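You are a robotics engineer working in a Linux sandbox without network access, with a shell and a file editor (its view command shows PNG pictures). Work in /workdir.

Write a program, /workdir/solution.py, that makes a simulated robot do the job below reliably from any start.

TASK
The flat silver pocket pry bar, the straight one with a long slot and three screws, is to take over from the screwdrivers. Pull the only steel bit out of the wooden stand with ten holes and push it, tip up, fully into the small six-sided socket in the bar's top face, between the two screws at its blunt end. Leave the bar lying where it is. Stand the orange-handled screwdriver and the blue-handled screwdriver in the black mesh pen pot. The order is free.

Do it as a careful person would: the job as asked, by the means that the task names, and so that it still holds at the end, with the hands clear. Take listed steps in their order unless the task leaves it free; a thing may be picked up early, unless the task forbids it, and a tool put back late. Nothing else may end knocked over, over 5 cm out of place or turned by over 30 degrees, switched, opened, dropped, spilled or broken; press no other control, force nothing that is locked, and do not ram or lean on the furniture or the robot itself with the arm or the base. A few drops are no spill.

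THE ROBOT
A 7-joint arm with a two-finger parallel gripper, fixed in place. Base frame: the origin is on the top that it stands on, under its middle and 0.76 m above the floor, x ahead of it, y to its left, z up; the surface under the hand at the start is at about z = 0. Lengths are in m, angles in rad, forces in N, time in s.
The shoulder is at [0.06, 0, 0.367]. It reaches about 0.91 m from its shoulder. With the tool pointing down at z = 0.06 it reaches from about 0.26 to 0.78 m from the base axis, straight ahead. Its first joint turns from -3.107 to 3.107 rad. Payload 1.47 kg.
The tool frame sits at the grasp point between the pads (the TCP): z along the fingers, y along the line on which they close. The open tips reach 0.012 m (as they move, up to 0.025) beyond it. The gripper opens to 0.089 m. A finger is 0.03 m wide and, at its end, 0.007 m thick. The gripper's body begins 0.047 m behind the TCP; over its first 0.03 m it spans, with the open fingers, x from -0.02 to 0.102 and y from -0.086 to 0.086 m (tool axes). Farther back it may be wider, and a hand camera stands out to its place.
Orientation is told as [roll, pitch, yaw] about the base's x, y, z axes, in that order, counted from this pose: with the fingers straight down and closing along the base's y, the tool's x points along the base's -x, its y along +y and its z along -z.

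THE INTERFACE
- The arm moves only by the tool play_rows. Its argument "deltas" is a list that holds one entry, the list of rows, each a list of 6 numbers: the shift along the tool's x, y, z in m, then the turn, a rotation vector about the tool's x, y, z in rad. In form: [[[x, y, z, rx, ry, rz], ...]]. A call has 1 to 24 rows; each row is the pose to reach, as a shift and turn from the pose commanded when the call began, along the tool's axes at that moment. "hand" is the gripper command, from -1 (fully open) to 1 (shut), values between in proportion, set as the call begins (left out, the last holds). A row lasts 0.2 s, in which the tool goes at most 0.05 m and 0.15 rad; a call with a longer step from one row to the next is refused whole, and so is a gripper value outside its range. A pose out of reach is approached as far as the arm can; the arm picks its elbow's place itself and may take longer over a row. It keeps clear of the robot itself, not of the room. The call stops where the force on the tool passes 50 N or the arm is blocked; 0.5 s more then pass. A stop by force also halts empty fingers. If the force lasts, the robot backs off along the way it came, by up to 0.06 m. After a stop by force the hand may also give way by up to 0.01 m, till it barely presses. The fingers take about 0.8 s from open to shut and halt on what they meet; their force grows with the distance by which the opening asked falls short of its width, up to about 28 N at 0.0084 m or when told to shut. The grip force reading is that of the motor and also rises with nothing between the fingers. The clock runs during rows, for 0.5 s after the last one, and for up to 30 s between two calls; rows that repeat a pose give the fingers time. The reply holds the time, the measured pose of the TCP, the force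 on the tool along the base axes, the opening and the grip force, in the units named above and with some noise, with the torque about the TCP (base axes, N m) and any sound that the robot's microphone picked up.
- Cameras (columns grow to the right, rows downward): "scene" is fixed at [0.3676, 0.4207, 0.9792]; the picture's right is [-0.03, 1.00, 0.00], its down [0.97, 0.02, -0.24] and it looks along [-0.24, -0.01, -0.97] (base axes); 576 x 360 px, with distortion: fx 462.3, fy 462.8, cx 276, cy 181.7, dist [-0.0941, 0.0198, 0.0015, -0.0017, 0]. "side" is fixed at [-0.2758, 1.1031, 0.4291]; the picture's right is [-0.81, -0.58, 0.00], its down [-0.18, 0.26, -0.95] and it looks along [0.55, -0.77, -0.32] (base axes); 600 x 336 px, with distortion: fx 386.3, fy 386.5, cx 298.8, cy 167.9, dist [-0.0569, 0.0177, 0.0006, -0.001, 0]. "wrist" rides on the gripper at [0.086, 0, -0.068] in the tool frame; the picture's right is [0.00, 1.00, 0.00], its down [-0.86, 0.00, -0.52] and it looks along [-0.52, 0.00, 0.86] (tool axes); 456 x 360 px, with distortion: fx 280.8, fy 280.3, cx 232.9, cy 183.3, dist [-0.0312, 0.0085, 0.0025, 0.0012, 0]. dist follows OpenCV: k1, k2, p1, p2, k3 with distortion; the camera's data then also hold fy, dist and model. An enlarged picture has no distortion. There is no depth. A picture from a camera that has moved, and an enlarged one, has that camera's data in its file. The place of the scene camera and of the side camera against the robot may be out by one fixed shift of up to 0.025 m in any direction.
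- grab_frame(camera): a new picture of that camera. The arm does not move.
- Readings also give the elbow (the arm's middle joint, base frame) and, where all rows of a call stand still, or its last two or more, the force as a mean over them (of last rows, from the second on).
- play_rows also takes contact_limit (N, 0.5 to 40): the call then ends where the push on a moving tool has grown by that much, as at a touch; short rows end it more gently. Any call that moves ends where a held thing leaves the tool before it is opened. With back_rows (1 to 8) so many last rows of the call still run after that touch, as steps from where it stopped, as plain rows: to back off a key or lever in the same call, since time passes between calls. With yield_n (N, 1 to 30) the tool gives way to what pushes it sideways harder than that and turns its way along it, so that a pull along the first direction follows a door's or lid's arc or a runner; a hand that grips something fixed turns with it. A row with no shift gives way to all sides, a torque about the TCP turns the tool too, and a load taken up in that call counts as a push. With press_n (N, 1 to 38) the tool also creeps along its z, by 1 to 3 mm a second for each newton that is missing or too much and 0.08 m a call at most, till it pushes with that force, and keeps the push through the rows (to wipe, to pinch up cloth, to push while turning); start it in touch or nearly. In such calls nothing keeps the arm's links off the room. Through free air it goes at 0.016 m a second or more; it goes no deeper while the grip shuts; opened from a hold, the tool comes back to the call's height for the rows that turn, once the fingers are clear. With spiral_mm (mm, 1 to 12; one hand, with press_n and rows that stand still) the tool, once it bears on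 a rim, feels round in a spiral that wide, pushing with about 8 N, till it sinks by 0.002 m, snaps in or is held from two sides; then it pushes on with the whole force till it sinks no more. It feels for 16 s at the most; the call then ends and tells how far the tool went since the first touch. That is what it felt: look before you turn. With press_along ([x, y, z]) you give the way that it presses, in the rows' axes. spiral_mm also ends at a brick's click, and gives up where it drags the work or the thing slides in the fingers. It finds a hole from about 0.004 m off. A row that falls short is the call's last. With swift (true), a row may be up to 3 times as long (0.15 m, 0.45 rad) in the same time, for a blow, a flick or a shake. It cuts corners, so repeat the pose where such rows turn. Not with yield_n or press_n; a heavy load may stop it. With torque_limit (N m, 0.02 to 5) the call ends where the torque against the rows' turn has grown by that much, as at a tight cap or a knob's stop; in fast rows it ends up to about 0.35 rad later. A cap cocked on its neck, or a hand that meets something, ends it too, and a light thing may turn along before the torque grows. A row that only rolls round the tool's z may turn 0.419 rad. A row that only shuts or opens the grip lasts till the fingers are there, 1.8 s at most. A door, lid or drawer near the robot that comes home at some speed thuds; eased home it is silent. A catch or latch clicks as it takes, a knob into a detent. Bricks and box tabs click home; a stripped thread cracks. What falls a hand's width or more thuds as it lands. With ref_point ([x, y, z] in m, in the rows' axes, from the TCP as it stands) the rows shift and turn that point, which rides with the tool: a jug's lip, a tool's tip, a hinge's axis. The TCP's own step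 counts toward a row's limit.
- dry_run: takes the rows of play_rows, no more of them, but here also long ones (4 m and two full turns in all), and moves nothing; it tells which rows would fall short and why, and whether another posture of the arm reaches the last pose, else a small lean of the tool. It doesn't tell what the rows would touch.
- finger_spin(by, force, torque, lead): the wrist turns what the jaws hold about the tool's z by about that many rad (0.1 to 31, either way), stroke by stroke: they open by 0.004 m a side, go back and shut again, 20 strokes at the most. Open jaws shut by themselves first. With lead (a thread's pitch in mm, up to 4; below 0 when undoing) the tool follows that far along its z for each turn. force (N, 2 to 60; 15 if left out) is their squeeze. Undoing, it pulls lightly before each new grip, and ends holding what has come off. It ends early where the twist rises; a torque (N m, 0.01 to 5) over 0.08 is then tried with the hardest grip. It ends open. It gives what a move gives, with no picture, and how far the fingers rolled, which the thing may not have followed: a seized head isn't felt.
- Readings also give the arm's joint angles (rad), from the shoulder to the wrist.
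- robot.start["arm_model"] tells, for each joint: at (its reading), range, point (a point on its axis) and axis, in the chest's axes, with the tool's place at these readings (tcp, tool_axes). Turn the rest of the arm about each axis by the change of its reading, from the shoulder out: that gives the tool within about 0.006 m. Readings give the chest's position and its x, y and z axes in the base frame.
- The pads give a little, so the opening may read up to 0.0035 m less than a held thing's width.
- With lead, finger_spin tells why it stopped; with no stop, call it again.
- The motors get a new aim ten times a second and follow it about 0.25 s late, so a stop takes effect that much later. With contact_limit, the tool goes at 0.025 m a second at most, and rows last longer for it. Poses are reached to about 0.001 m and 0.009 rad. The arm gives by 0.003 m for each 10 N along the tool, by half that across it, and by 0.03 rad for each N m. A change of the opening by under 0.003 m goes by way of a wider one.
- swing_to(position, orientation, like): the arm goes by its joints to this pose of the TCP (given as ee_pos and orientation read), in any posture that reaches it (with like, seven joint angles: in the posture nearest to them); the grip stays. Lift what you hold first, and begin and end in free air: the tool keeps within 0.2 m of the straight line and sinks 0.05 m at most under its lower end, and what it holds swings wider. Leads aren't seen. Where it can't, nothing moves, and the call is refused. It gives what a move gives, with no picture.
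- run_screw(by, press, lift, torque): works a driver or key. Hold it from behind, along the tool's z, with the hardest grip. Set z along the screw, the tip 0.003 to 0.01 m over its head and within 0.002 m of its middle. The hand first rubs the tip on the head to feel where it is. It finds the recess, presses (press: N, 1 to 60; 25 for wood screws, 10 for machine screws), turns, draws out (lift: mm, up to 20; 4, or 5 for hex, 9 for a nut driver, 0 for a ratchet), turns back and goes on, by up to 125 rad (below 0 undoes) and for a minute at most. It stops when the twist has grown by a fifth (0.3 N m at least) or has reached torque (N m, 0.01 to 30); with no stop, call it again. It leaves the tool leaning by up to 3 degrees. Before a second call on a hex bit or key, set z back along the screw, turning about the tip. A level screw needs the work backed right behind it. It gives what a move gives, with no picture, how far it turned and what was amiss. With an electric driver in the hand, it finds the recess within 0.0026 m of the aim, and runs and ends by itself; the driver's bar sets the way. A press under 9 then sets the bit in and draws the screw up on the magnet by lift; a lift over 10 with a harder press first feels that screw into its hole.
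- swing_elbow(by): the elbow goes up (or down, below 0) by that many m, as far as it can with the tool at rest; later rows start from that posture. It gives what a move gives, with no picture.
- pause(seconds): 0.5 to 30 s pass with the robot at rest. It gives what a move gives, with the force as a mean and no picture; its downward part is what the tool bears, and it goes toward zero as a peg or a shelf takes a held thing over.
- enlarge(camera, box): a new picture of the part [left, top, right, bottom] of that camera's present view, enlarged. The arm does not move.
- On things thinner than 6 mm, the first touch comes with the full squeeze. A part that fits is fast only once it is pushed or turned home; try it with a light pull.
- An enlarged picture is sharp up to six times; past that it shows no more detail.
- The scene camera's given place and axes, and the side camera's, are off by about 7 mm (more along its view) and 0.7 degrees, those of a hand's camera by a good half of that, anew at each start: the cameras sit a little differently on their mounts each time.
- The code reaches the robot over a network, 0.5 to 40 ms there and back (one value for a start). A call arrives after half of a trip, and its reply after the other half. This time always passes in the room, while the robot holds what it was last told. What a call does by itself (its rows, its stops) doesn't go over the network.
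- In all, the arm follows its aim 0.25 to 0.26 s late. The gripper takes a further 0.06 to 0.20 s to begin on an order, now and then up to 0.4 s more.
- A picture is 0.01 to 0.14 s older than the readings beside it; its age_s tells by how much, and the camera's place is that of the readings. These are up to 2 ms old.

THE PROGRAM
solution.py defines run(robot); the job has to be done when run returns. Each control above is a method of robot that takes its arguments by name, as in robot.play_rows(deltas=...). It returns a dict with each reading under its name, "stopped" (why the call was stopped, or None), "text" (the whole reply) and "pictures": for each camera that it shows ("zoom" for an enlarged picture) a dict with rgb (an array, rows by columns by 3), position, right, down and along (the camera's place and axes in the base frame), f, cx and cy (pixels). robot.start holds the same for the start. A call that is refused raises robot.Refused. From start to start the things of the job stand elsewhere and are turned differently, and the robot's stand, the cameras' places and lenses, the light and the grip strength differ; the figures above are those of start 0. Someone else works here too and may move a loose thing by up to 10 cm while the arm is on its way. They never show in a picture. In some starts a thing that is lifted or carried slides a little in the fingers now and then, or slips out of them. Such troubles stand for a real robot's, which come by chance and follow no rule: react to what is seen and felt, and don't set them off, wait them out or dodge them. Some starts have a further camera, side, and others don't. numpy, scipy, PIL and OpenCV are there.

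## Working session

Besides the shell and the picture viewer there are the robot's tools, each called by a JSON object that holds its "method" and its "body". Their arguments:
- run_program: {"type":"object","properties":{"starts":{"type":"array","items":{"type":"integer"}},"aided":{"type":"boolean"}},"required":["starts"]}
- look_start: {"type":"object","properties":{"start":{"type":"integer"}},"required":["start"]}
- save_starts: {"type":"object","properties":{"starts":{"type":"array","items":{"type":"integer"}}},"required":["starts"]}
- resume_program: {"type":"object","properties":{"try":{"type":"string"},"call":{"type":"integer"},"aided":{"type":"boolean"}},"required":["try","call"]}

Start 0 reads:
clock: 0.0
ee_pos: [-0.0598, 0.47, 0.339]
orientation: [0.0, 0.0, 0.0]
wrist_force: [0.8, -0.4, 0.1]
wrist_torque: [0.03, 0.01, 0.04]
opening: 0.0888
gripper_force: 0.1
joint angles: [1.716, 0.044, 0.106, 1.955, -0.005, 1.143, -1.318]
elbow: [0.0457, 0.0627, 0.6574]
chest position: [0.0002, -0.0, 0.3669]
chest axes: [[1.0, -0.0002, 0.0], [0.0002, 1.0, 0.0], [0.0, 0.0, 1.0]]
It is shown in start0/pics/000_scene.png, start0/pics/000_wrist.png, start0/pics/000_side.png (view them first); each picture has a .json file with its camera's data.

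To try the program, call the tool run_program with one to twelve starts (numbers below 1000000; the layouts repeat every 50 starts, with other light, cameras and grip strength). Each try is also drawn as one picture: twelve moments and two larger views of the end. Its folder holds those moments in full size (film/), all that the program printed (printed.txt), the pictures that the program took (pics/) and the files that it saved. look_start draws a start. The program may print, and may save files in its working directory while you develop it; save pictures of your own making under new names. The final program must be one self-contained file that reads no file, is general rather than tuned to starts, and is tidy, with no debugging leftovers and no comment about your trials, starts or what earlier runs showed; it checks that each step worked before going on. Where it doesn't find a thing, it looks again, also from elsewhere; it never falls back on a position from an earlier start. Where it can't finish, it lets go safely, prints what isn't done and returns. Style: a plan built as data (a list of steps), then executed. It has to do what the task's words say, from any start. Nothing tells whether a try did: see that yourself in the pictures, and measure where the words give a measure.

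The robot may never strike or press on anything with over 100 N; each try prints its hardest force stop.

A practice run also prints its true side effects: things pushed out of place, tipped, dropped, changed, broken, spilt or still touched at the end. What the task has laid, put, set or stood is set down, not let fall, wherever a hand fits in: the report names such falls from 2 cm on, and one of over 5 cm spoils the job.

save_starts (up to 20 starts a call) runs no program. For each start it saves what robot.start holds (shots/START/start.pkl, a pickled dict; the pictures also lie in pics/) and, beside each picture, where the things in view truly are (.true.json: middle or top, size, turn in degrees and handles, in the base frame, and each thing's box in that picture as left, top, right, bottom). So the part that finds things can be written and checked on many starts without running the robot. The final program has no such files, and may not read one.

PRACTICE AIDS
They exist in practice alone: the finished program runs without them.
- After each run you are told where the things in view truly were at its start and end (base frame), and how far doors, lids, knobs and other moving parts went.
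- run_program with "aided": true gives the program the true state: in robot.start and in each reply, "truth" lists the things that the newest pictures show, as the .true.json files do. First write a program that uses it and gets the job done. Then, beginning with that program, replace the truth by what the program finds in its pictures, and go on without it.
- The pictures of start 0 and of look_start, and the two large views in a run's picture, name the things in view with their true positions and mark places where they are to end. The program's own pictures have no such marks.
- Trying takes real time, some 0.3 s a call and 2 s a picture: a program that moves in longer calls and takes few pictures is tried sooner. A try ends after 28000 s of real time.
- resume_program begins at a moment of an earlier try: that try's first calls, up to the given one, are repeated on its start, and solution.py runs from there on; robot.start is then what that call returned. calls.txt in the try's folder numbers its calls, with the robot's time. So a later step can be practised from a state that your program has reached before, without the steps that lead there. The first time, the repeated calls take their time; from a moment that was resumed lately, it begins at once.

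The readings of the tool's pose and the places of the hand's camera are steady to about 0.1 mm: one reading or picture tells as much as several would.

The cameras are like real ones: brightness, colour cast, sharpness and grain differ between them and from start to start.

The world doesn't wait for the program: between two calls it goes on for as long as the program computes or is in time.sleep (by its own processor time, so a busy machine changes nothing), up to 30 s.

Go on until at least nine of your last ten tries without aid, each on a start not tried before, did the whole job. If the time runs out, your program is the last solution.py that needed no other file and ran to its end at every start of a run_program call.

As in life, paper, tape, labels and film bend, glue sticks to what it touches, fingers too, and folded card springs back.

```bash
cd /workdir; ls -laR . | head -50; for f in start0/pics/*.json; do echo $f; cat $f; echo; done; nproc; free -g; python3 -c "import cv2, scipy, numpy; print(cv2.__version__, scipy.__version__, numpy.__version__)"; pip list 2>/dev/null
```

```text
.:
total 16
drwxr-xr-x  4 agent agent 4096 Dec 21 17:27 .
drwxr-xr-x 22 root  root  4096 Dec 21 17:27 ..
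drwxr-xr-x  2 agent agent 4096 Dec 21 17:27 pics
drwxr-xr-x  3 agent agent 4096 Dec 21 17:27 start0

./pics:
total 8
drwxr-xr-x 2 agent agent 4096 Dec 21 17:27 .
drwxr-xr-x 4 agent agent 4096 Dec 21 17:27 ..

./start0:
total 12
drwxr-xr-x 3 agent agent 4096 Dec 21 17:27 .
drwxr-xr-x 4 agent agent 4096 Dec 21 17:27 ..
drwxr-xr-x 2 agent agent 4096 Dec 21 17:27 pics

./start0/pics:
total 704
drwxr-xr-x 2 agent agent   4096 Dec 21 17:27 .
drwxr-xr-x 3 agent agent   4096 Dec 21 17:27 ..
-rw-r--r-- 1 agent agent    273 Jan  1  1970 000_scene.json
-rw-r--r-- 1 agent agent 261736 Jan  1  1970 000_scene.png
-rw-r--r-- 1 agent agent    277 Jan  1  1970 000_side.json
-rw-r--r-- 1 agent agent 241857 Jan  1  1970 000_side.png
-rw-r--r-- 1 agent agent    272 Jan  1  1970 000_wrist.json
-rw-r--r-- 1 agent agent 190625 Jan  1  1970 000_wrist.png
start0/pics/000_scene.json
{"position": [0.3676, 0.4207, 0.9792], "right": [-0.0254, 0.9997, 0.0], "down": [0.9697, 0.0247, -0.243], "along": [-0.243, -0.0062, -0.97], "f": 462.3, "cx": 276.0, "cy": 181.7, "fy": 462.8, "dist": [-0.0941, 0.0198, 0.0015, -0.0017, 0], "model": "radial", "age_s": 0.048}
start0/pics/000_side.json
{"position": [-0.2758, 1.1031, 0.4291], "right": [-0.8117, -0.584, 0.0], "down": [-0.1843, 0.2562, -0.9489], "along": [0.5542, -0.7703, -0.3156], "f": 386.3, "cx": 298.8, "cy": 167.9, "fy": 386.5, "dist": [-0.0569, 0.0177, 0.0006, -0.001, 0], "model": "radial", "age_s": 0.054}
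start0/pics/000_wrist.json
{"position": [-0.1456, 0.4701, 0.4065], "right": [0.0003, 1.0, 0.0012], "down": [0.8565, -0.0008, 0.5161], "along": [0.5161, 0.001, -0.8565], "f": 280.8, "cx": 232.9, "cy": 183.3, "fy": 280.3, "dist": [-0.0312, 0.0085, 0.0025, 0.0012, 0], "model": "radial", "age_s": 0.04}
2
               total        used        free      shared  buff/cache   available
Mem:               3           0           3           0           0           3
Swap:              0           0           0
4.12.0 1.16.1 2.3.5
```

View /workdir/start0/pics/000_scene.png

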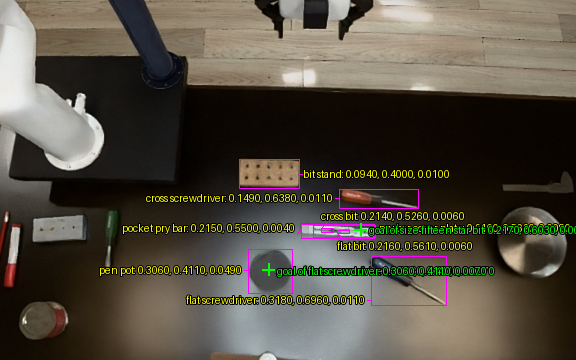

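View /workdir/start0/pics/000_wrist.png

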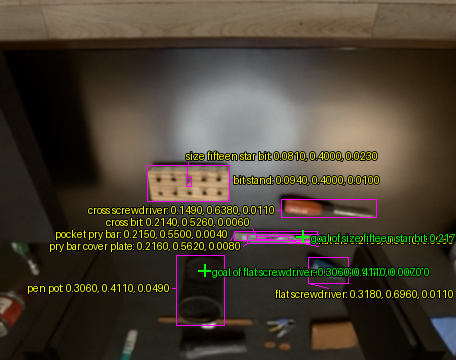

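View /workdir/start0/pics/000_side.png

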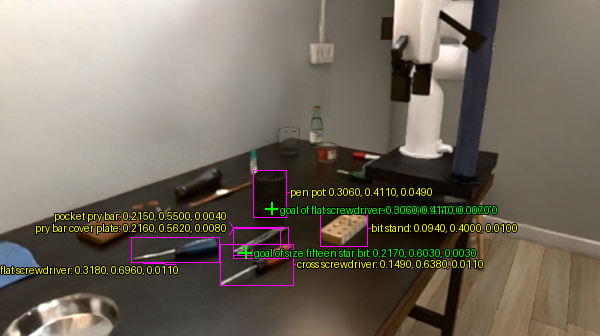

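{"method": "save_starts", "body": {"starts": [0,1,2,3,4,5,6,7,8,9,10,11,12,13,14,15,16,17,18,19]}}

```text
shots/0: start.pkl, pics/000_scene.true.json, pics/000_wrist.true.json, pics/000_side.true.json
shots/1: start.pkl, pics/000_scene.true.json, pics/000_wrist.true.json, pics/000_side.true.json
shots/2: start.pkl, pics/000_scene.true.json, pics/000_wrist.true.json, pics/000_side.true.json
shots/3: start.pkl, pics/000_scene.true.json, pics/000_wrist.true.json, pics/000_side.true.json
shots/4: start.pkl, pics/000_scene.true.json, pics/000_wrist.true.json, pics/000_side.true.json
shots/5: start.pkl, pics/000_scene.true.json, pics/000_wrist.true.json, pics/000_side.true.json
shots/6: start.pkl, pics/000_scene.true.json, pics/000_wrist.true.json, pics/000_side.true.json
shots/7: start.pkl, pics/000_scene.true.json, pics/000_wrist.true.json, pics/000_side.true.json
shots/8: start.pkl, pics/000_scene.true.json, pics/000_wrist.true.json, pics/000_side.true.json
shots/9: start.pkl, pics/000_scene.true.json, pics/000_wrist.true.json, pics/000_side.true.json
shots/10: start.pkl, pics/000_scene.true.json, pics/000_wrist.true.json, pics/000_side.true.json
shots/11: start.pkl, pics/000_scene.true.json, pics/000_wrist.true.json, pics/000_side.true.json
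shots/12: start.pkl, pics/000_scene.true.json, pics/000_wrist.true.json, pics/000_side.true.json
shots/13: start.pkl, pics/000_scene.true.json, pics/000_wrist.true.json, pics/000_side.true.json
shots/14: start.pkl, pics/000_scene.true.json, pics/000_wrist.true.json, pics/000_side.true.json
shots/15: start.pkl, pics/000_scene.true.json, pics/000_wrist.true.json, pics/000_side.true.json
shots/16: start.pkl, pics/000_scene.true.json, pics/000_wrist.true.json, pics/000_side.true.json
shots/17: start.pkl, pics/000_scene.true.json, pics/000_wrist.true.json, pics/000_side.true.json
shots/18: start.pkl, pics/000_scene.true.json, pics/000_wrist.true.json, pics/000_side.true.json
shots/19: start.pkl, pics/000_scene.true.json, pics/000_wrist.true.json, pics/000_side.true.json
```

```bash
cd /workdir; ls shots/0 shots/0/pics; cat shots/0/pics/000_scene.true.json; echo; cat shots/0/pics/000_wrist.true.json; echo; python3 -c "
import pickle
d=pickle.load(open('shots/0/start.pkl','rb'))
for k,v in d.items():
    if k=='pictures':
        for c,p in v.items(): print(c,{a:(b if a!='rgb' else b.shape) for a,b in p.items()})
    else: print(k,repr(v))
"
```

```text
shots/0:
pics
start.pkl

shots/0/pics:
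000_scene.json
000_scene.png
000_scene.true.json
000_side.json
000_side.png
000_side.true.json
000_wrist.json
000_wrist.png
000_wrist.true.json
{"time_s": 0.0, "things": [{"name": "size fifteen star bit", "centre": [0.081, 0.4, 0.023], "size": [0.025, 0.007, 0.006], "yaw": 0.0, "tilt": 90, "foot_top_z": [0.01, 0.035]}, {"name": "pry bar side socket", "top": [0.217, 0.603, 0.003], "size": [0.007, 0.007], "yaw": -92.0}, {"name": "cross screwdriver", "centre": [0.149, 0.638, 0.011], "size": [0.172, 0.026, 0.023], "yaw": 81.0, "tilt": 0, "foot_top_z": [0.0, 0.023], "box": [339, 189, 418, 208]}, {"name": "pen pot", "centre": [0.306, 0.411, 0.049], "size": [0.08, 0.08, 0.098], "yaw": 83.0, "tilt": 0, "foot_top_z": [0.0, 0.098], "box": [248, 249, 292, 293]}, {"name": "flat screwdriver", "centre": [0.318, 0.696, 0.011], "size": [0.172, 0.026, 0.023], "yaw": 60.0, "tilt": 0, "foot_top_z": [0.0, 0.023], "box": [371, 256, 446, 305]}, {"name": "bit stand", "centre": [0.094, 0.4, 0.01], "size": [0.128, 0.056, 0.019], "yaw": -90.0, "tilt": 0, "foot_top_z": [0.0, 0.019], "box": [239, 159, 299, 188]}, {"name": "cross bit", "centre": [0.214, 0.526, 0.006], "size": [0.025, 0.007, 0.006], "yaw": -92.0, "tilt": 0, "foot_top_z": [0.003, 0.009], "box": [321, 228, 333, 232]}, {"name": "pry bar cover plate", "centre": [0.216, 0.562, 0.008], "size": [0.132, 0.018, 0.002], "yaw": -92.0, "tilt": 0, "foot_top_z": [0.007, 0.01], "box": [313, 225, 375, 237]}, {"name": "pocket pry bar", "centre": [0.215, 0.55, 0.004], "size": [0.156, 0.018, 0.007], "yaw": -92.0, "tilt": 0, "foot_top_z": [0.0, 0.007], "box": [301, 224, 374, 238]}, {"name": "flat bit", "centre": [0.216, 0.561, 0.006], "size": [0.025, 0.007, 0.006], "yaw": -92.0, "tilt": 0, "foot_top_z": [0.003, 0.009], "box": [337, 230, 349, 233]}]}
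{"time_s": 0.0, "things": [{"name": "size fifteen star bit", "centre": [0.081, 0.4, 0.023], "size": [0.025, 0.007, 0.006], "yaw": 0.0, "tilt": 90, "foot_top_z": [0.01, 0.035], "box": [186, 177, 191, 186]}, {"name": "pry bar side socket", "top": [0.217, 0.603, 0.003], "size": [0.007, 0.007], "yaw": -92.0}, {"name": "cross screwdriver", "centre": [0.149, 0.638, 0.011], "size": [0.172, 0.026, 0.023], "yaw": 81.0, "tilt": 0, "foot_top_z": [0.0, 0.023], "box": [281, 199, 376, 217]}, {"name": "pen pot", "centre": [0.306, 0.411, 0.049], "size": [0.08, 0.08, 0.098], "yaw": 83.0, "tilt": 0, "foot_top_z": [0.0, 0.098], "box": [176, 255, 224, 325]}, {"name": "flat screwdriver", "centre": [0.318, 0.696, 0.011], "size": [0.172, 0.026, 0.023], "yaw": 60.0, "tilt": 0, "foot_top_z": [0.0, 0.023], "box": [308, 257, 348, 283]}, {"name": "bit stand", "centre": [0.094, 0.4, 0.01], "size": [0.128, 0.056, 0.019], "yaw": -90.0, "tilt": 0, "foot_top_z": [0.0, 0.019], "box": [147, 165, 229, 201]}, {"name": "cross bit", "centre": [0.214, 0.526, 0.006], "size": [0.025, 0.007, 0.006], "yaw": -92.0, "tilt": 0, "foot_top_z": [0.003, 0.009], "box": [256, 236, 270, 239]}, {"name": "pry bar cover plate", "centre": [0.216, 0.562, 0.008], "size": [0.132, 0.018, 0.002], "yaw": -92.0, "tilt": 0, "foot_top_z": [0.007, 0.01], "box": [247, 234, 318, 243]}, {"name": "pocket pry bar", "centre": [0.215, 0.55, 0.004], "size": [0.156, 0.018, 0.007], "yaw": -92.0, "tilt": 0, "foot_top_z": [0.0, 0.007], "box": [234, 231, 317, 240]}, {"name": "flat bit", "centre": [0.216, 0.561, 0.006], "size": [0.025, 0.007, 0.006], "yaw": -92.0, "tilt": 0, "foot_top_z": [0.003, 0.009], "box": [274, 236, 288, 240]}]}
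stopped None
text 'clock: 0.0\nee_pos: [-0.0598, 0.47, 0.339]\norientation: [0.0, 0.0, 0.0]\nwrist_force: [0.8, -0.4, 0.1]\nwrist_torque: [0.03, 0.01, 0.04]\nopening: 0.0888\ngripper_force: 0.1\njoint angles: [1.716, 0.044, 0.106, 1.955, -0.005, 1.143, -1.318]\nelbow: [0.0457, 0.0627, 0.6574]\nchest position: [0.0002, -0.0, 0.3669]\nchest axes: [[1.0, -0.0002, 0.0], [0.0002, 1.0, 0.0], [0.0, 0.0, 1.0]]'
clock 0.0
ee_pos [-0.0598, 0.47, 0.339]
orientation [0.0, 0.0, 0.0]
wrist_force [0.8, -0.4, 0.1]
wrist_torque [0.03, 0.01, 0.04]
opening 0.0888
gripper_force 0.1
joint angles [1.716, 0.044, 0.106, 1.955, -0.005, 1.143, -1.318]
elbow [0.0457, 0.0627, 0.6574]
chest position [0.0002, -0.0, 0.3669]
chest axes [[1.0, -0.0002, 0.0], [0.0002, 1.0, 0.0], [0.0, 0.0, 1.0]]
scene {'position': array([0.3676, 0.4207, 0.9792]), 'right': array([-0.0254,  0.9997,  0.    ]), 'down': array([ 0.9697,  0.0247, -0.243 ]), 'along': array([-0.243 , -0.0062, -0.97  ]), 'f': 462.3, 'cx': 276.0, 'cy': 181.7, 'fy': 462.8, 'dist': array([-0.0941,  0.0198,  0.0015, -0.0017,  0.    ]), 'model': 'radial', 'age_s': 0.048, 'rgb': (360, 576, 3)}
wrist {'position': array([-0.1456,  0.4701,  0.4065]), 'right': array([3.0e-04, 1.0e+00, 1.2e-03]), 'down': array([ 8.565e-01, -8.000e-04,  5.161e-01]), 'along': array([ 0.5161,  0.001 , -0.8565]), 'f': 280.8, 'cx': 232.9, 'cy': 183.3, 'fy': 280.3, 'dist': array([-0.0312,  0.0085,  0.0025,  0.0012,  0.    ]), 'model': 'radial', 'age_s': 0.04, 'rgb': (360, 456, 3)}
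side {'position': array([-0.2758,  1.1031,  0.4291]), 'right': array([-0.8117, -0.584 ,  0.    ]), 'down': array([-0.1843,  0.2562, -0.9489]), 'along': array([ 0.5542, -0.7703, -0.3156]), 'f': 386.3, 'cx': 298.8, 'cy': 167.9, 'fy': 386.5, 'dist': array([-0.0569,  0.0177,  0.0006, -0.001 ,  0.    ]), 'model': 'radial', 'age_s': 0.054, 'rgb': (336, 600, 3)}
arm_model {'at': [1.71583, 0.04346, 0.10647, 1.95564, -0.00506, 1.14284, -1.31703], 'range': [[-3.05433, 3.05433], [-2.02458, 2.05949], [-3.05433, 3.05433], [-0.05236, 3.15905], [-3.05433, 3.05433], [-1.65806, 3.10669], [-3.05433, 3.05433]], 'point': [[0.06, 0.0, 0.0], [0.06, 0.0, 0.0], [0.0582, 0.0126, 0.2928], [0.0451, 0.0634, 0.2905], [-0.0407, 0.3963, 0.2189], [-0.0407, 0.3963, 0.2189], [-0.0598, 0.4698, 0.1219]], 'axis': [[0.0, 0.0, 1.0], [-0.9895, -0.1445, 0.0], [-0.0063, 0.0429, 0.9991], [-0.9686, -0.2487, 0.0046], [-0.2281, 0.8808, -0.415], [-0.9681, -0.2508, 0.0], [0.0, 0.0, -1.0]], 'slides': [False, False, False, False, False, False, False], 'tcp': [-0.0598, 0.4698, -0.0279], 'tool_axes': [[-1.0, 0.0003, 0.0], [0.0003, 1.0, 0.0], [0.0, 0.0, -1.0]]}
```

{"method": "save_starts", "body": {"starts": [20,21,22,23,24,25,26,27,28,29,30,31,32,33,34]}}

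```text
shots/20: start.pkl, pics/000_scene.true.json, pics/000_wrist.true.json, pics/000_side.true.json
shots/21: start.pkl, pics/000_scene.true.json, pics/000_wrist.true.json, pics/000_side.true.json
shots/22: start.pkl, pics/000_scene.true.json, pics/000_wrist.true.json, pics/000_side.true.json
shots/23: start.pkl, pics/000_scene.true.json, pics/000_wrist.true.json, pics/000_side.true.json
shots/24: start.pkl, pics/000_scene.true.json, pics/000_wrist.true.json, pics/000_side.true.json
shots/25: start.pkl, pics/000_scene.true.json, pics/000_wrist.true.json, pics/000_side.true.json
shots/26: start.pkl, pics/000_scene.true.json, pics/000_wrist.true.json, pics/000_side.true.json
shots/27: start.pkl, pics/000_scene.true.json, pics/000_wrist.true.json, pics/000_side.true.json
shots/28: start.pkl, pics/000_scene.true.json, pics/000_wrist.true.json, pics/000_side.true.json
shots/29: start.pkl, pics/000_scene.true.json, pics/000_wrist.true.json, pics/000_side.true.json
shots/30: start.pkl, pics/000_scene.true.json, pics/000_wrist.true.json, pics/000_side.true.json
shots/31: start.pkl, pics/000_scene.true.json, pics/000_wrist.true.json, pics/000_side.true.json
shots/32: start.pkl, pics/000_scene.true.json, pics/000_wrist.true.json, pics/000_side.true.json
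shots/33: start.pkl, pics/000_scene.true.json, pics/000_wrist.true.json, pics/000_side.true.json
shots/34: start.pkl, pics/000_scene.true.json, pics/000_wrist.true.json, pics/000_side.true.json
```

```bash
cd /workdir; mkdir -p dev; cat > dev/summ.py <<'E'
import pickle,json,glob,numpy as np,cv2
for s in range(35):
    d=pickle.load(open(f'shots/{s}/start.pkl','rb'))
    T={}
    for f in glob.glob(f'shots/{s}/pics/*.true.json'):
        for t in json.load(open(f))['things']: T[t['name']]=t
    print(s,d['ee_pos'],d['orientation'],list(d['pictures']), np.round(d['pictures']['scene']['position'],2), d['pictures']['scene']['rgb'].shape, d['pictures']['wrist']['rgb'].shape,d['pictures']['wrist']['f'],d['joint angles'])
    print('    ',' | '.join(f"{n[:12]} {t.get('centre',t.get('top'))} {t['yaw']:.0f}" for n,t in sorted(T.items()) if n not in('cross bit','flat bit','pry bar cover plate')))
    if s<35: print('       sizes',[T[n]['size'] for n in ('bit stand','pen pot','cross screwdriver','flat screwdriver','pocket pry bar') if n in T])
E
python3 dev/summ.py
```

```text
0 [-0.0598, 0.47, 0.339] [0.0, 0.0, 0.0] ['scene', 'wrist', 'side'] [0.37 0.42 0.98] (360, 576, 3) (360, 456, 3) 280.8 [1.716, 0.044, 0.106, 1.955, -0.005, 1.143, -1.318]
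     bit stand [0.094, 0.4, 0.01] -90 | cross screwd [0.149, 0.638, 0.011] 81 | flat screwdr [0.318, 0.696, 0.011] 60 | pen pot [0.306, 0.411, 0.049] 83 | pocket pry b [0.215, 0.55, 0.004] -92 | pry bar side [0.217, 0.603, 0.003] -92 | size fifteen [0.081, 0.4, 0.023] 0
       sizes [[0.128, 0.056, 0.019], [0.08, 0.08, 0.098], [0.172, 0.026, 0.023], [0.172, 0.026, 0.023], [0.156, 0.018, 0.007]]
1 [0.3949, 0.308, 0.4159] [0.0, 0.0, 0.0] ['scene', 'wrist', 'side'] [0.05 0.21 0.92] (360, 576, 3) (360, 456, 3) 280.8 [0.663, -0.084, 0.077, 1.878, 0.007, 1.346, -2.403]
     bit stand [0.216, 0.35, 0.01] -90 | cross screwd [0.172, 0.51, 0.011] 168 | flat screwdr [0.456, 0.481, 0.011] 78 | pen pot [0.387, 0.319, 0.049] -141 | pry bar side [0.338, 0.553, 0.003] -92 | threadlocker [0.535, 0.17, 0.067] -80 | threadlocker [0.535, 0.17, 0.034] -80
       sizes [[0.128, 0.056, 0.019], [0.08, 0.08, 0.098], [0.172, 0.026, 0.023], [0.172, 0.026, 0.023]]
2 [-0.0692, 0.3936, 0.3875] [0.0, 0.0, 0.0] ['scene', 'wrist', 'side'] [0.01 0.8  0.96] (360, 576, 3) (360, 456, 3) 280.8 [1.772, -0.218, 0.106, 2.096, 0.024, 1.262, -1.274]
     bit stand [0.07, 0.45, 0.01] -90 | cross screwd [0.138, 0.713, 0.011] -90 | flat screwdr [0.286, 0.749, 0.011] 81 | pen pot [0.275, 0.525, 0.049] -37 | pry bar side [0.193, 0.653, 0.003] -92
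       sizes [[0.128, 0.056, 0.019], [0.08, 0.08, 0.098], [0.172, 0.026, 0.023], [0.172, 0.026, 0.023]]
3 [0.4089, 0.2839, 0.3636] [0.0, 0.0, 0.0] ['scene', 'wrist', 'side'] [-0.06  0.27  1.  ] (360, 576, 3) (360, 456, 3) 280.8 [0.583, -0.087, 0.098, 2.033, 0.009, 1.196, -2.466]
     cross screwd [0.141, 0.645, 0.011] -76 | flat screwdr [0.363, 0.432, 0.011] 117 | pen pot [0.334, 0.254, 0.049] -167 | pry bar side [0.207, 0.553, 0.003] -92 | threadlocker [0.535, 0.17, 0.067] -80 | threadlocker [0.535, 0.17, 0.034] -80 | torch [0.565, 0.37, 0.022] -86 | wristwatch [0.475, 0.36, 0.005] -93
       sizes [[0.08, 0.08, 0.098], [0.172, 0.026, 0.023], [0.172, 0.026, 0.023]]
4 [0.1883, 0.3775, 0.354] [0.0, 0.0, 0.0] ['scene', 'wrist', 'side'] [0.04 0.39 0.99] (360, 576, 3) (360, 456, 3) 280.8 [1.138, -0.255, 0.096, 2.227, 0.026, 1.168, -1.92]
     bit stand [0.124, 0.4, 0.01] -90 | cross screwd [0.194, 0.427, 0.011] -92 | flat screwdr [0.386, 0.681, 0.011] -89 | pen pot [0.383, 0.457, 0.049] 44 | pocket pry b [0.245, 0.55, 0.004] -92 | pry bar side [0.247, 0.603, 0.003] -92 | size fifteen [0.111, 0.4, 0.023] 0
       sizes [[0.128, 0.056, 0.019], [0.08, 0.08, 0.098], [0.172, 0.026, 0.023], [0.172, 0.026, 0.023], [0.156, 0.018, 0.007]]
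5 [0.2448, 0.4684, 0.3656] [0.0, 0.0, 0.0] ['scene', 'wrist', 'side'] [0.5  0.14 1.34] (360, 576, 3) (360, 456, 3) 280.8 [1.108, 0.091, 0.089, 1.822, -0.009, 1.229, -1.941]
     bit stand [0.441, 0.55, 0.01] 90 | bunch of key [0.031, 0.36, 0.003] 120 | cross screwd [0.301, 0.179, 0.011] 7 | flat screwdr [0.236, 0.325, 0.011] -117 | pen pot [0.206, 0.647, 0.049] 67 | pocket pry b [0.32, 0.4, 0.004] 88 | pry bar side [0.318, 0.347, 0.003] 88 | size fifteen [0.454, 0.55, 0.023] 180 | wristwatch [0.051, 0.54, 0.005] 87
       sizes [[0.128, 0.056, 0.019], [0.08, 0.08, 0.098], [0.172, 0.026, 0.023], [0.172, 0.026, 0.023], [0.156, 0.018, 0.007]]
6 [0.3784, -0.1006, 0.4011] [0.0, 0.0, 0.0] ['scene', 'wrist', 'side'] [0.56 0.06 1.05] (360, 576, 3) (360, 456, 3) 280.8 [-1.51, -0.866, 0.819, 2.25, 0.59, 1.569, 2.236]
     cross screwd [0.583, 0.368, 0.011] 119 | flat screwdr [0.699, 0.139, 0.011] -3 | magnetic bit [0.219, -0.127, 0.011] -44 | pen pot [0.366, 0.052, 0.049] 58 | pry bar side [0.68, 0.266, 0.003] -137 | size fifteen [0.44, 0.219, 0.023] -45 | threadlocker [0.534, -0.223, 0.067] -125 | threadlocker [0.534, -0.223, 0.034] -125 | tin lid [0.262, -0.332, 0.057] -135
       sizes [[0.08, 0.08, 0.098], [0.172, 0.026, 0.023], [0.172, 0.026, 0.023]]
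7 [0.2376, 0.4748, 0.3277] [0.0, 0.0, 0.0] ['scene', 'wrist', 'side'] [0.05 0.43 1.04] (360, 576, 3) (360, 456, 3) 280.8 [1.11, 0.124, 0.108, 1.89, -0.016, 1.127, -1.916]
     bit stand [0.024, 0.4, 0.01] -90 | bunch of key [0.434, 0.59, 0.003] -60 | cross screwd [0.048, 0.65, 0.011] 0 | flat screwdr [0.266, 0.687, 0.011] 109 | notch screw [0.147, 0.586, 0.007] -92 | pen pot [0.242, 0.312, 0.049] -9 | pocket pry b [0.145, 0.55, 0.004] -92 | pry bar side [0.147, 0.603, 0.003] -92 | size fifteen [0.011, 0.4, 0.023] 0 | socket-end s [0.147, 0.611, 0.007] -92 | tip-end scre [0.143, 0.501, 0.007] -92 | torch [0.504, 0.42, 0.022] -86 | wristwatch [0.414, 0.41, 0.005] -93
       sizes [[0.128, 0.056, 0.019], [0.08, 0.08, 0.098], [0.172, 0.026, 0.023], [0.172, 0.026, 0.023], [0.156, 0.018, 0.007]]
8 [0.1203, 0.3599, 0.3646] [0.0, 0.0, 0.0] ['scene', 'wrist', 'side'] [0.07 0.58 1.  ] (360, 576, 3) (360, 456, 3) 280.8 [1.208, -0.382, 0.171, 2.304, 0.068, 1.216, -1.798]
     bit stand [0.036, 0.35, 0.01] -90 | cross screwd [0.199, 0.66, 0.011] 146 | flat screwdr [0.294, 0.452, 0.011] -128 | pen pot [0.244, 0.256, 0.049] -81 | pocket pry b [0.157, 0.5, 0.004] -92 | pry bar side [0.159, 0.553, 0.003] -92 | size fifteen [0.023, 0.35, 0.023] 0
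       sizes [[0.128, 0.056, 0.019], [0.08, 0.08, 0.098], [0.172, 0.026, 0.023], [0.172, 0.026, 0.023], [0.156, 0.018, 0.007]]
9 [0.2331, 0.4104, 0.3405] [0.0, 0.0, 0.0] ['scene', 'wrist', 'side'] [0.59 0.18 1.01] (360, 576, 3) (360, 456, 3) 280.8 [1.065, -0.087, 0.103, 2.1, 0.01, 1.129, -1.977]
     bit stand [0.243, 0.252, 0.01] -135 | cross screwd [0.636, 0.386, 0.011] -149 | flat screwdr [0.495, 0.233, 0.011] 42 | pen pot [0.409, 0.108, 0.049] -120 | pocket pry b [0.435, 0.272, 0.004] -137 | pry bar side [0.473, 0.308, 0.003] -137 | size fifteen [0.234, 0.261, 0.023] -45
       sizes [[0.128, 0.056, 0.019], [0.08, 0.08, 0.098], [0.172, 0.026, 0.023], [0.172, 0.026, 0.023], [0.156, 0.018, 0.007]]
10 [0.3647, 0.3189, 0.3811] [0.0, 0.0, 0.0] ['scene', 'wrist', 'side'] [-0.05  0.55  1.  ] (360, 576, 3) (360, 456, 3) 280.8 [0.679, -0.126, 0.122, 2.021, 0.016, 1.244, -2.346]
     cross screwd [0.161, 0.794, 0.011] 47 | flat screwdr [0.316, 0.614, 0.011] 83 | magnetic bit [0.244, 0.115, 0.011] 1 | pen pot [0.285, 0.446, 0.049] 59 | pry bar side [0.164, 0.653, 0.003] -92 | threadlocker [0.535, 0.27, 0.067] -80 | threadlocker [0.535, 0.27, 0.034] -80 | torch [0.521, 0.47, 0.022] -86 | wristwatch [0.431, 0.46, 0.005] -93
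       sizes [[0.08, 0.08, 0.098], [0.172, 0.026, 0.023], [0.172, 0.026, 0.023]]
11 [0.0131, 0.4688, 0.3992] [0.0, 0.0, 0.0] ['scene', 'wrist', 'side'] [0.1  0.6  1.03] (360, 576, 3) (360, 456, 3) 280.8 [1.56, -0.028, 0.108, 1.864, 0.003, 1.306, -1.473]
     bit stand [0.021, 0.45, 0.01] -90 | cross screwd [0.144, 0.764, 0.011] 170 | flat screwdr [0.3, 0.651, 0.011] -137 | pen pot [0.145, 0.31, 0.049] 101 | pocket pry b [0.141, 0.6, 0.004] -92 | pry bar side [0.143, 0.653, 0.003] -92 | size fifteen [0.008, 0.45, 0.023] 0
       sizes [[0.128, 0.056, 0.019], [0.08, 0.08, 0.098], [0.172, 0.026, 0.023], [0.172, 0.026, 0.023], [0.156, 0.018, 0.007]]
12 [0.2488, 0.4675, 0.3312] [0.0, 0.0, 0.0] ['scene', 'wrist', 'side'] [0.45 0.19 0.91] (360, 576, 3) (360, 456, 3) 280.8 [1.087, 0.113, 0.105, 1.895, -0.012, 1.134, -1.944]
     bit stand [0.206, 0.4, 0.01] -90 | cross screwd [0.406, 0.607, 0.011] 61 | flat screwdr [0.205, 0.511, 0.011] 170 | pen pot [0.448, 0.437, 0.049] -105 | pocket pry b [0.327, 0.55, 0.004] -92 | pry bar side [0.329, 0.603, 0.003] -92 | size fifteen [0.193, 0.4, 0.023] 0
       sizes [[0.128, 0.056, 0.019], [0.08, 0.08, 0.098], [0.172, 0.026, 0.023], [0.172, 0.026, 0.023], [0.156, 0.018, 0.007]]
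13 [0.2167, 0.4609, 0.3973] [0.0, 0.0, 0.0] ['scene', 'wrist', 'side'] [0.03 0.69 1.  ] (360, 576, 3) (360, 456, 3) 280.8 [1.152, 0.026, 0.094, 1.808, -0.002, 1.307, -1.895]
     bit stand [0.095, 0.4, 0.01] -90 | cross screwd [0.119, 0.698, 0.011] 150 | flat screwdr [0.355, 0.501, 0.011] -107 | pen pot [0.221, 0.27, 0.049] 142 | pocket pry b [0.215, 0.55, 0.004] -92 | pry bar side [0.217, 0.603, 0.003] -92
       sizes [[0.128, 0.056, 0.019], [0.08, 0.08, 0.098], [0.172, 0.026, 0.023], [0.172, 0.026, 0.023], [0.156, 0.018, 0.007]]
14 [0.253, 0.342, 0.3293] [0.0, 0.0, 0.0] ['scene', 'wrist', 'side'] [0.61 0.22 0.96] (360, 576, 3) (360, 456, 3) 280.8 [0.951, -0.258, 0.098, 2.3, 0.028, 1.098, -2.108]
     bit stand [0.281, 0.284, 0.01] -135 | cross screwd [0.622, 0.321, 0.011] -53 | flat screwdr [0.545, 0.165, 0.011] -111 | pen pot [0.324, 0.1, 0.049] -12 | pocket pry b [0.472, 0.305, 0.004] -137 | pry bar side [0.511, 0.341, 0.003] -137 | size fifteen [0.272, 0.293, 0.023] -45
       sizes [[0.128, 0.056, 0.019], [0.08, 0.08, 0.098], [0.172, 0.026, 0.023], [0.172, 0.026, 0.023], [0.156, 0.018, 0.007]]
15 [0.305, 0.4031, 0.3185] [0.0, 0.0, 0.0] ['scene', 'wrist', 'side'] [0.49 0.45 0.97] (360, 576, 3) (360, 456, 3) 280.8 [0.925, 0.017, 0.101, 2.047, -0.002, 1.077, -2.115]
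     bit stand [0.302, 0.264, 0.01] -135 | cross screwd [0.496, 0.424, 0.011] -45 | flat screwdr [0.662, 0.332, 0.011] 102 | pen pot [0.445, 0.087, 0.049] -21 | pocket pry b [0.494, 0.284, 0.004] -137 | pry bar side [0.532, 0.32, 0.003] -137 | size fifteen [0.293, 0.273, 0.023] -45
       sizes [[0.128, 0.056, 0.019], [0.08, 0.08, 0.098], [0.172, 0.026, 0.023], [0.172, 0.026, 0.023], [0.156, 0.018, 0.007]]
16 [0.4251, 0.2646, 0.3577] [0.0, 0.0, 0.0] ['scene', 'wrist', 'side'] [0.13 0.73 1.  ] (360, 576, 3) (360, 456, 3) 280.8 [0.525, -0.082, 0.099, 2.042, 0.009, 1.18, -2.52]
     cross screwd [0.183, 0.702, 0.011] 159 | flat screwdr [0.379, 0.679, 0.011] 92 | magnetic bit [0.244, 0.065, 0.011] 1 | pen pot [0.281, 0.329, 0.049] -103 | pry bar side [0.17, 0.603, 0.003] -92 | threadlocker [0.535, 0.22, 0.067] -80 | threadlocker [0.535, 0.22, 0.034] -80 | tin lid [0.42, -0.05, 0.057] -90 | torch [0.528, 0.42, 0.022] -86 | wristwatch [0.438, 0.41, 0.005] -93
       sizes [[0.08, 0.08, 0.098], [0.172, 0.026, 0.023], [0.172, 0.026, 0.023]]
17 [0.0791, 0.4445, 0.3643] [0.0, 0.0, 0.0] ['scene', 'wrist', 'side'] [0.06 0.52 1.01] (360, 576, 3) (360, 456, 3) 280.8 [1.417, -0.105, 0.106, 2.049, 0.012, 1.197, -1.623]
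     bit stand [0.002, 0.4, 0.01] -90 | cross screwd [0.108, 0.709, 0.011] 138 | flat screwdr [0.242, 0.585, 0.011] -164 | pen pot [0.273, 0.389, 0.049] -176 | pocket pry b [0.122, 0.55, 0.004] -92 | pry bar side [0.124, 0.603, 0.003] -92 | size fifteen [-0.011, 0.4, 0.023] 0
       sizes [[0.128, 0.056, 0.019], [0.08, 0.08, 0.098], [0.172, 0.026, 0.023], [0.172, 0.026, 0.023], [0.156, 0.018, 0.007]]
18 [-0.0346, 0.4151, 0.3184] [0.0, 0.0, 0.0] ['scene', 'wrist', 'side'] [0.07 0.88 1.33] (360, 576, 3) (360, 456, 3) 280.8 [1.651, -0.136, 0.138, 2.213, 0.021, 1.063, -1.363]
     bit stand [0.081, 0.45, 0.01] -90 | cross screwd [0.185, 0.785, 0.011] 38 | flat screwdr [0.365, 0.669, 0.011] -120 | pen pot [0.193, 0.372, 0.049] -178 | pocket pry b [0.202, 0.6, 0.004] -92 | pry bar side [0.204, 0.653, 0.003] -92 | size fifteen [0.068, 0.45, 0.023] 0
       sizes [[0.128, 0.056, 0.019], [0.08, 0.08, 0.098], [0.172, 0.026, 0.023], [0.172, 0.026, 0.023], [0.156, 0.018, 0.007]]
19 [-0.1107, 0.3842, 0.3712] [0.0, 0.0, 0.0] ['scene', 'wrist', 'side'] [0.13 0.27 0.98] (360, 576, 3) (360, 456, 3) 280.8 [1.868, -0.19, 0.112, 2.117, 0.023, 1.215, -1.171]
     bit stand [0.026, 0.4, 0.01] -90 | cross screwd [0.05, 0.65, 0.011] 0 | flat screwdr [0.217, 0.651, 0.011] -109 | pen pot [0.27, 0.376, 0.049] 52 | pry bar side [0.149, 0.603, 0.003] -92 | size fifteen [0.013, 0.4, 0.023] 0
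       sizes [[0.128, 0.056, 0.019], [0.08, 0.08, 0.098], [0.172, 0.026, 0.023], [0.172, 0.026, 0.023]]
20 [0.3703, 0.1275, 0.365] [0.0, 0.0, 0.0] ['scene', 'wrist', 'side'] [0.31 0.51 1.01] (360, 576, 3) (360, 456, 3) 280.8 [1.185, -0.627, -0.641, 2.372, -0.37, 1.312, -2.402]
     bit stand [0.305, 0.331, 0.01] -135 | cross screwd [0.655, 0.435, 0.011] 6 | flat screwdr [0.487, 0.04, 0.011] 43 | magnetic bit [0.254, -0.091, 0.011] -44 | pen pot [0.441, 0.11, 0.049] 58 | pocket pry b [0.497, 0.352, 0.004] -137 | pry bar side [0.536, 0.387, 0.003] -137 | size fifteen [0.296, 0.34, 0.023] -45 | wristwatch [0.588, 0.062, 0.005] -138
       sizes [[0.128, 0.056, 0.019], [0.08, 0.08, 0.098], [0.172, 0.026, 0.023], [0.172, 0.026, 0.023], [0.156, 0.018, 0.007]]
21 [-0.0516, 0.4206, 0.3187] [0.0, 0.0, 0.0] ['scene', 'wrist', 'side'] [0.3  0.41 1.02] (360, 576, 3) (360, 456, 3) 280.8 [1.731, -0.105, 0.096, 2.18, 0.012, 1.065, -1.319]
     bit stand [0.014, 0.4, 0.01] -90 | cross screwd [0.256, 0.675, 0.011] -43 | flat screwdr [0.244, 0.448, 0.011] -136 | pen pot [0.286, 0.274, 0.049] 90 | pocket pry b [0.134, 0.55, 0.004] -92 | pry bar side [0.136, 0.603, 0.003] -92 | size fifteen [0.001, 0.4, 0.023] 0
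       sizes [[0.128, 0.056, 0.019], [0.08, 0.08, 0.098], [0.172, 0.026, 0.023], [0.172, 0.026, 0.023], [0.156, 0.018, 0.007]]
22 [-0.1319, 0.4628, 0.382] [0.0, 0.0, 0.0] ['scene', 'wrist', 'side'] [0.08 0.42 1.04] (360, 576, 3) (360, 456, 3) 280.8 [1.868, 0.077, 0.101, 1.791, -0.009, 1.272, -1.171]
     bit stand [0.004, 0.35, 0.01] -90 | cross screwd [0.216, 0.659, 0.011] 151 | flat screwdr [0.254, 0.326, 0.011] -109 | pen pot [0.186, 0.27, 0.049] 13 | pry bar side [0.127, 0.553, 0.003] -92 | size fifteen [-0.009, 0.35, 0.023] 0
       sizes [[0.128, 0.056, 0.019], [0.08, 0.08, 0.098], [0.172, 0.026, 0.023], [0.172, 0.026, 0.023]]
23 [0.2146, 0.3382, 0.3707] [0.0, 0.0, 0.0] ['scene', 'wrist', 'side'] [0.36 0.63 0.98] (360, 576, 3) (360, 456, 3) 280.8 [1.002, -0.358, 0.122, 2.271, 0.045, 1.229, -2.04]
     bit stand [0.138, 0.45, 0.01] -90 | cross screwd [0.36, 0.714, 0.011] -46 | flat screwdr [0.332, 0.542, 0.011] 106 | magnetic bit [0.244, 0.115, 0.011] 1 | pen pot [0.416, 0.383, 0.049] 71 | pry bar side [0.26, 0.653, 0.003] -92 | size fifteen [0.125, 0.45, 0.023] 0 | threadlocker [0.535, 0.27, 0.067] -80
       sizes [[0.128, 0.056, 0.019], [0.08, 0.08, 0.098], [0.172, 0.026, 0.023], [0.172, 0.026, 0.023]]
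24 [0.0147, 0.4721, 0.3377] [0.0, 0.0, 0.0] ['scene', 'wrist', 'side'] [0.36 0.17 1.04] (360, 576, 3) (360, 456, 3) 280.8 [1.569, 0.009, 0.098, 2.0, -0.002, 1.133, -1.475]
     bunch of key [0.007, 0.36, 0.003] 120 | coin [-0.088, 0.345, 0.001] 90 | cross screwd [0.345, 0.181, 0.011] 15 | flat screwdr [0.131, 0.624, 0.011] 66 | pen pot [0.288, 0.624, 0.049] 88 | pocket pry b [0.296, 0.4, 0.004] 88 | pry bar side [0.294, 0.347, 0.003] 88 | size fifteen [0.43, 0.55, 0.023] 180 | threadlocker [-0.085, 0.73, 0.067] 100 | threadlocker [-0.085, 0.73, 0.034] 100 | torch [-0.063, 0.53, 0.022] 94 | wallet [-0.023, 0.23, 0.009] 97 | wristwatch [0.027, 0.54, 0.005] 87
       sizes [[0.08, 0.08, 0.098], [0.172, 0.026, 0.023], [0.172, 0.026, 0.023], [0.156, 0.018, 0.007]]
25 [0.3935, 0.361, 0.351] [0.0, 0.0, 0.0] ['scene', 'wrist', 'side'] [0.39 0.6  0.98] (360, 576, 3) (360, 456, 3) 280.8 [0.716, 0.058, 0.112, 1.904, -0.007, 1.182, -2.311]
     bunch of key [0.423, 0.59, 0.003] -60 | coin [0.518, 0.605, 0.001] -90 | cross screwd [0.231, 0.716, 0.011] -46 | flat screwdr [0.258, 0.475, 0.011] 85 | pen pot [0.239, 0.319, 0.049] -76 | pry bar side [0.135, 0.603, 0.003] -92 | threadlocker [0.535, 0.22, 0.067] -80 | threadlocker [0.535, 0.22, 0.034] -80 | torch [0.493, 0.42, 0.022] -86 | wristwatch [0.403, 0.41, 0.005] -93
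       sizes [[0.08, 0.08, 0.098], [0.172, 0.026, 0.023], [0.172, 0.026, 0.023]]
26 [0.0131, 0.4234, 0.3792] [0.0, 0.0, 0.0] ['scene', 'wrist', 'side'] [0.36 0.56 1.02] (360, 576, 3) (360, 456, 3) 280.8 [1.564, -0.176, 0.108, 2.079, 0.019, 1.237, -1.477]
     bit stand [0.095, 0.35, 0.01] -90 | cross screwd [0.091, 0.745, 0.011] 174 | flat screwdr [0.297, 0.616, 0.011] 97 | pen pot [0.182, 0.309, 0.049] -176 | pocket pry b [0.216, 0.5, 0.004] -92 | pry bar side [0.218, 0.553, 0.003] -92 | size fifteen [0.082, 0.35, 0.023] 0
       sizes [[0.128, 0.056, 0.019], [0.08, 0.08, 0.098], [0.172, 0.026, 0.023], [0.172, 0.026, 0.023], [0.156, 0.018, 0.007]]
27 [0.4066, 0.0861, 0.3969] [0.0, 0.0, -0.002] ['scene', 'wrist', 'side'] [0.35 0.41 1.05] (360, 576, 3) (360, 456, 3) 280.8 [1.494, -0.803, -0.89, 2.201, -0.593, 1.527, -2.325]
     cross screwd [0.195, 0.625, 0.011] -176 | crown cap [0.55, -0.23, 0.164] -105 | flat screwdr [0.491, 0.633, 0.011] -14 | lever-lid ti [0.42, -0.1, 0.029] -90 | magnetic bit [0.244, 0.015, 0.011] 1 | pen pot [0.4, 0.212, 0.049] 102 | pry bar side [0.339, 0.553, 0.003] -92 | threadlocker [0.535, 0.17, 0.067] -80 | threadlocker [0.535, 0.17, 0.034] -80 | tin lid [0.42, -0.1, 0.057] -90 | tumbler [0.59, -0.1, 0.046] -90
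       sizes [[0.08, 0.08, 0.098], [0.172, 0.026, 0.023], [0.172, 0.026, 0.023]]
28 [0.0264, 0.4494, 0.4093] [0.0, 0.0, 0.0] ['scene', 'wrist', 'side'] [0.37 0.46 1.02] (360, 576, 3) (360, 456, 3) 280.8 [1.504, -0.099, 0.134, 1.913, 0.014, 1.326, -1.506]
     bit stand [0.017, 0.4, 0.01] -90 | cross screwd [0.154, 0.7, 0.011] -155 | flat screwdr [0.311, 0.715, 0.011] 92 | pen pot [0.136, 0.377, 0.049] 23 | pocket pry b [0.137, 0.55, 0.004] -92 | pry bar side [0.139, 0.603, 0.003] -92 | size fifteen [0.004, 0.4, 0.023] 0
       sizes [[0.128, 0.056, 0.019], [0.08, 0.08, 0.098], [0.172, 0.026, 0.023], [0.172, 0.026, 0.023], [0.156, 0.018, 0.007]]
29 [0.2824, 0.3551, 0.3733] [0.0, 0.0, 0.0] ['scene', 'wrist', 'side'] [0.38 0.51 1.  ] (360, 576, 3) (360, 456, 3) 280.8 [0.902, -0.195, 0.101, 2.115, 0.021, 1.222, -2.147]
     bit stand [0.065, 0.45, 0.01] -90 | cross screwd [0.294, 0.752, 0.011] 33 | flat screwdr [0.31, 0.526, 0.011] 164 | magnetic bit [0.244, 0.115, 0.011] 1 | pen pot [0.365, 0.35, 0.049] 96 | pry bar side [0.188, 0.653, 0.003] -92 | size fifteen [0.052, 0.45, 0.023] 0 | threadlocker [0.535, 0.27, 0.067] -80 | threadlocker [0.535, 0.27, 0.034] -80 | tip-end scre [0.184, 0.551, 0.007] -92 | wristwatch [0.455, 0.46, 0.005] -93
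       sizes [[0.128, 0.056, 0.019], [0.08, 0.08, 0.098], [0.172, 0.026, 0.023], [0.172, 0.026, 0.023]]
30 [0.3917, 0.3628, 0.4017] [0.0, 0.0, 0.0] ['scene', 'wrist', 'side'] [0.04 0.44 1.05] (360, 576, 3) (360, 456, 3) 280.8 [0.705, 0.042, 0.127, 1.778, -0.005, 1.323, -2.307]
     cross screwd [0.137, 0.781, 0.011] -99 | flat screwdr [0.327, 0.777, 0.011] 62 | pen pot [0.254, 0.35, 0.049] -159 | pry bar side [0.151, 0.653, 0.003] -92 | threadlocker [0.535, 0.27, 0.067] -80 | threadlocker [0.535, 0.27, 0.034] -80 | torch [0.509, 0.47, 0.022] -86 | wristwatch [0.419, 0.46, 0.005] -93
       sizes [[0.08, 0.08, 0.098], [0.172, 0.026, 0.023], [0.172, 0.026, 0.023]]
31 [0.3702, 0.2682, 0.3957] [0.0, 0.0, 0.0] ['scene', 'wrist', 'side'] [0.07 0.62 0.99] (360, 576, 3) (360, 456, 3) 280.8 [0.665, -0.232, 0.044, 2.087, 0.01, 1.286, -2.436]
     cross screwd [0.288, 0.681, 0.011] 35 | flat screwdr [0.365, 0.322, 0.011] 76 | pen pot [0.177, 0.404, 0.049] 99 | pry bar side [0.181, 0.603, 0.003] -92 | threadlocker [0.535, 0.22, 0.067] -80 | threadlocker [0.535, 0.22, 0.034] -80 | torch [0.539, 0.42, 0.022] -86 | wristwatch [0.449, 0.41, 0.005] -93
       sizes [[0.08, 0.08, 0.098], [0.172, 0.026, 0.023], [0.172, 0.026, 0.023]]
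32 [0.4277, 0.1997, 0.3686] [0.0, 0.0, 0.0] ['scene', 'wrist', 'side'] [0.25 0.33 1.  ] (360, 576, 3) (360, 456, 3) 280.8 [1.075, -0.229, -0.529, 2.128, -0.122, 1.215, -2.541]
     bit stand [0.235, 0.26, 0.01] -135 | bunch of key [0.66, 0.104, 0.003] -105 | cross screwd [0.588, 0.336, 0.011] 144 | flat screwdr [0.48, 0.234, 0.011] 62 | pen pot [0.327, 0.066, 0.049] -106 | pocket pry b [0.427, 0.28, 0.004] -137 | pry bar side [0.466, 0.316, 0.003] -137 | tip-end scre [0.391, 0.247, 0.007] -137 | wristwatch [0.518, -0.009, 0.005] -138
       sizes [[0.128, 0.056, 0.019], [0.08, 0.08, 0.098], [0.172, 0.026, 0.023], [0.172, 0.026, 0.023], [0.156, 0.018, 0.007]]
33 [0.2651, 0.2661, 0.3292] [0.0, 0.0, 0.0] ['scene', 'wrist', 'side'] [0.07 0.51 1.01] (360, 576, 3) (360, 456, 3) 280.8 [0.782, -0.463, 0.119, 2.473, 0.058, 1.129, -2.279]
     bit stand [0.113, 0.4, 0.01] -90 | cross screwd [0.286, 0.797, 0.011] -178 | flat screwdr [0.345, 0.546, 0.011] -6 | left cross s [0.226, -0.014, 0.018] -84 | magnetic bit [0.244, 0.065, 0.011] 1 | pen pot [0.333, 0.4, 0.049] 159 | pocket pry b [0.233, 0.55, 0.004] -92 | pry bar side [0.235, 0.603, 0.003] -92 | right cross  [0.229, -0.038, 0.018] -84 | size fifteen [0.1, 0.4, 0.023] 0 | threadlocker [0.535, 0.22, 0.067] -80 | threadlocker [0.535, 0.22, 0.034] -80 | tip-end scre [0.231, 0.501, 0.007] -92 | wristwatch [0.503, 0.41, 0.005] -93
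       sizes [[0.128, 0.056, 0.019], [0.08, 0.08, 0.098], [0.172, 0.026, 0.023], [0.172, 0.026, 0.023], [0.156, 0.018, 0.007]]
34 [0.3832, -0.2594, 0.3567] [0.0, 0.0, 0.0] ['scene', 'wrist', 'side'] [-0.02 -0.6   0.92] (360, 576, 3) (360, 456, 3) 280.8 [-0.604, -0.202, -0.066, 2.169, -0.014, 1.175, 2.477]
     bunch of key [0.301, -0.208, 0.003] -15 | coin [0.357, -0.131, 0.001] -45 | cross screwd [0.05, -0.288, 0.011] 144 | flat screwdr [0.362, -0.395, 0.011] -43 | pen pot [0.294, -0.6, 0.049] -25 | pry bar side [0.089, -0.403, 0.003] -47 | size fifteen [0.136, -0.642, 0.023] 45 | threadlocker [0.647, -0.385, 0.067] -35 | threadlocker [0.647, -0.385, 0.034] -35 | torch [0.47, -0.279, 0.022] -41 | wallet [0.23, -0.095, 0.009] -38 | wristwatch [0.414, -0.35, 0.005] -48
       sizes [[0.08, 0.08, 0.098], [0.172, 0.026, 0.023], [0.172, 0.026, 0.023]]
```

```bash
cd /workdir; cat > dev/mont.py <<'E'
import pickle,numpy as np,cv2,sys
def mont(ims,cols,W,H):
    ims=[cv2.resize(i,(W,H),interpolation=cv2.INTER_AREA) for i in ims]
    while len(ims)%cols: ims.append(np.zeros_like(ims[0]))
    return np.vstack([np.hstack(ims[i:i+cols]) for i in range(0,len(ims),cols)])
if __name__=='__main__':
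  for k in range(3):
    ims=[]
    for s in range(k*12,min(35,k*12+12)):
        d=pickle.load(open(f'shots/{s}/start.pkl','rb'))
        im=d['pictures']['scene']['rgb'][...,::-1].copy()
        cv2.putText(im,str(s),(5,25),0,0.8,(0,255,0),2)
        ims.append(im)
    cv2.imwrite(f'dev/scene{k}.png',mont(ims,3,576,360))
E
python3 dev/mont.py
```

```text
(no output)
```

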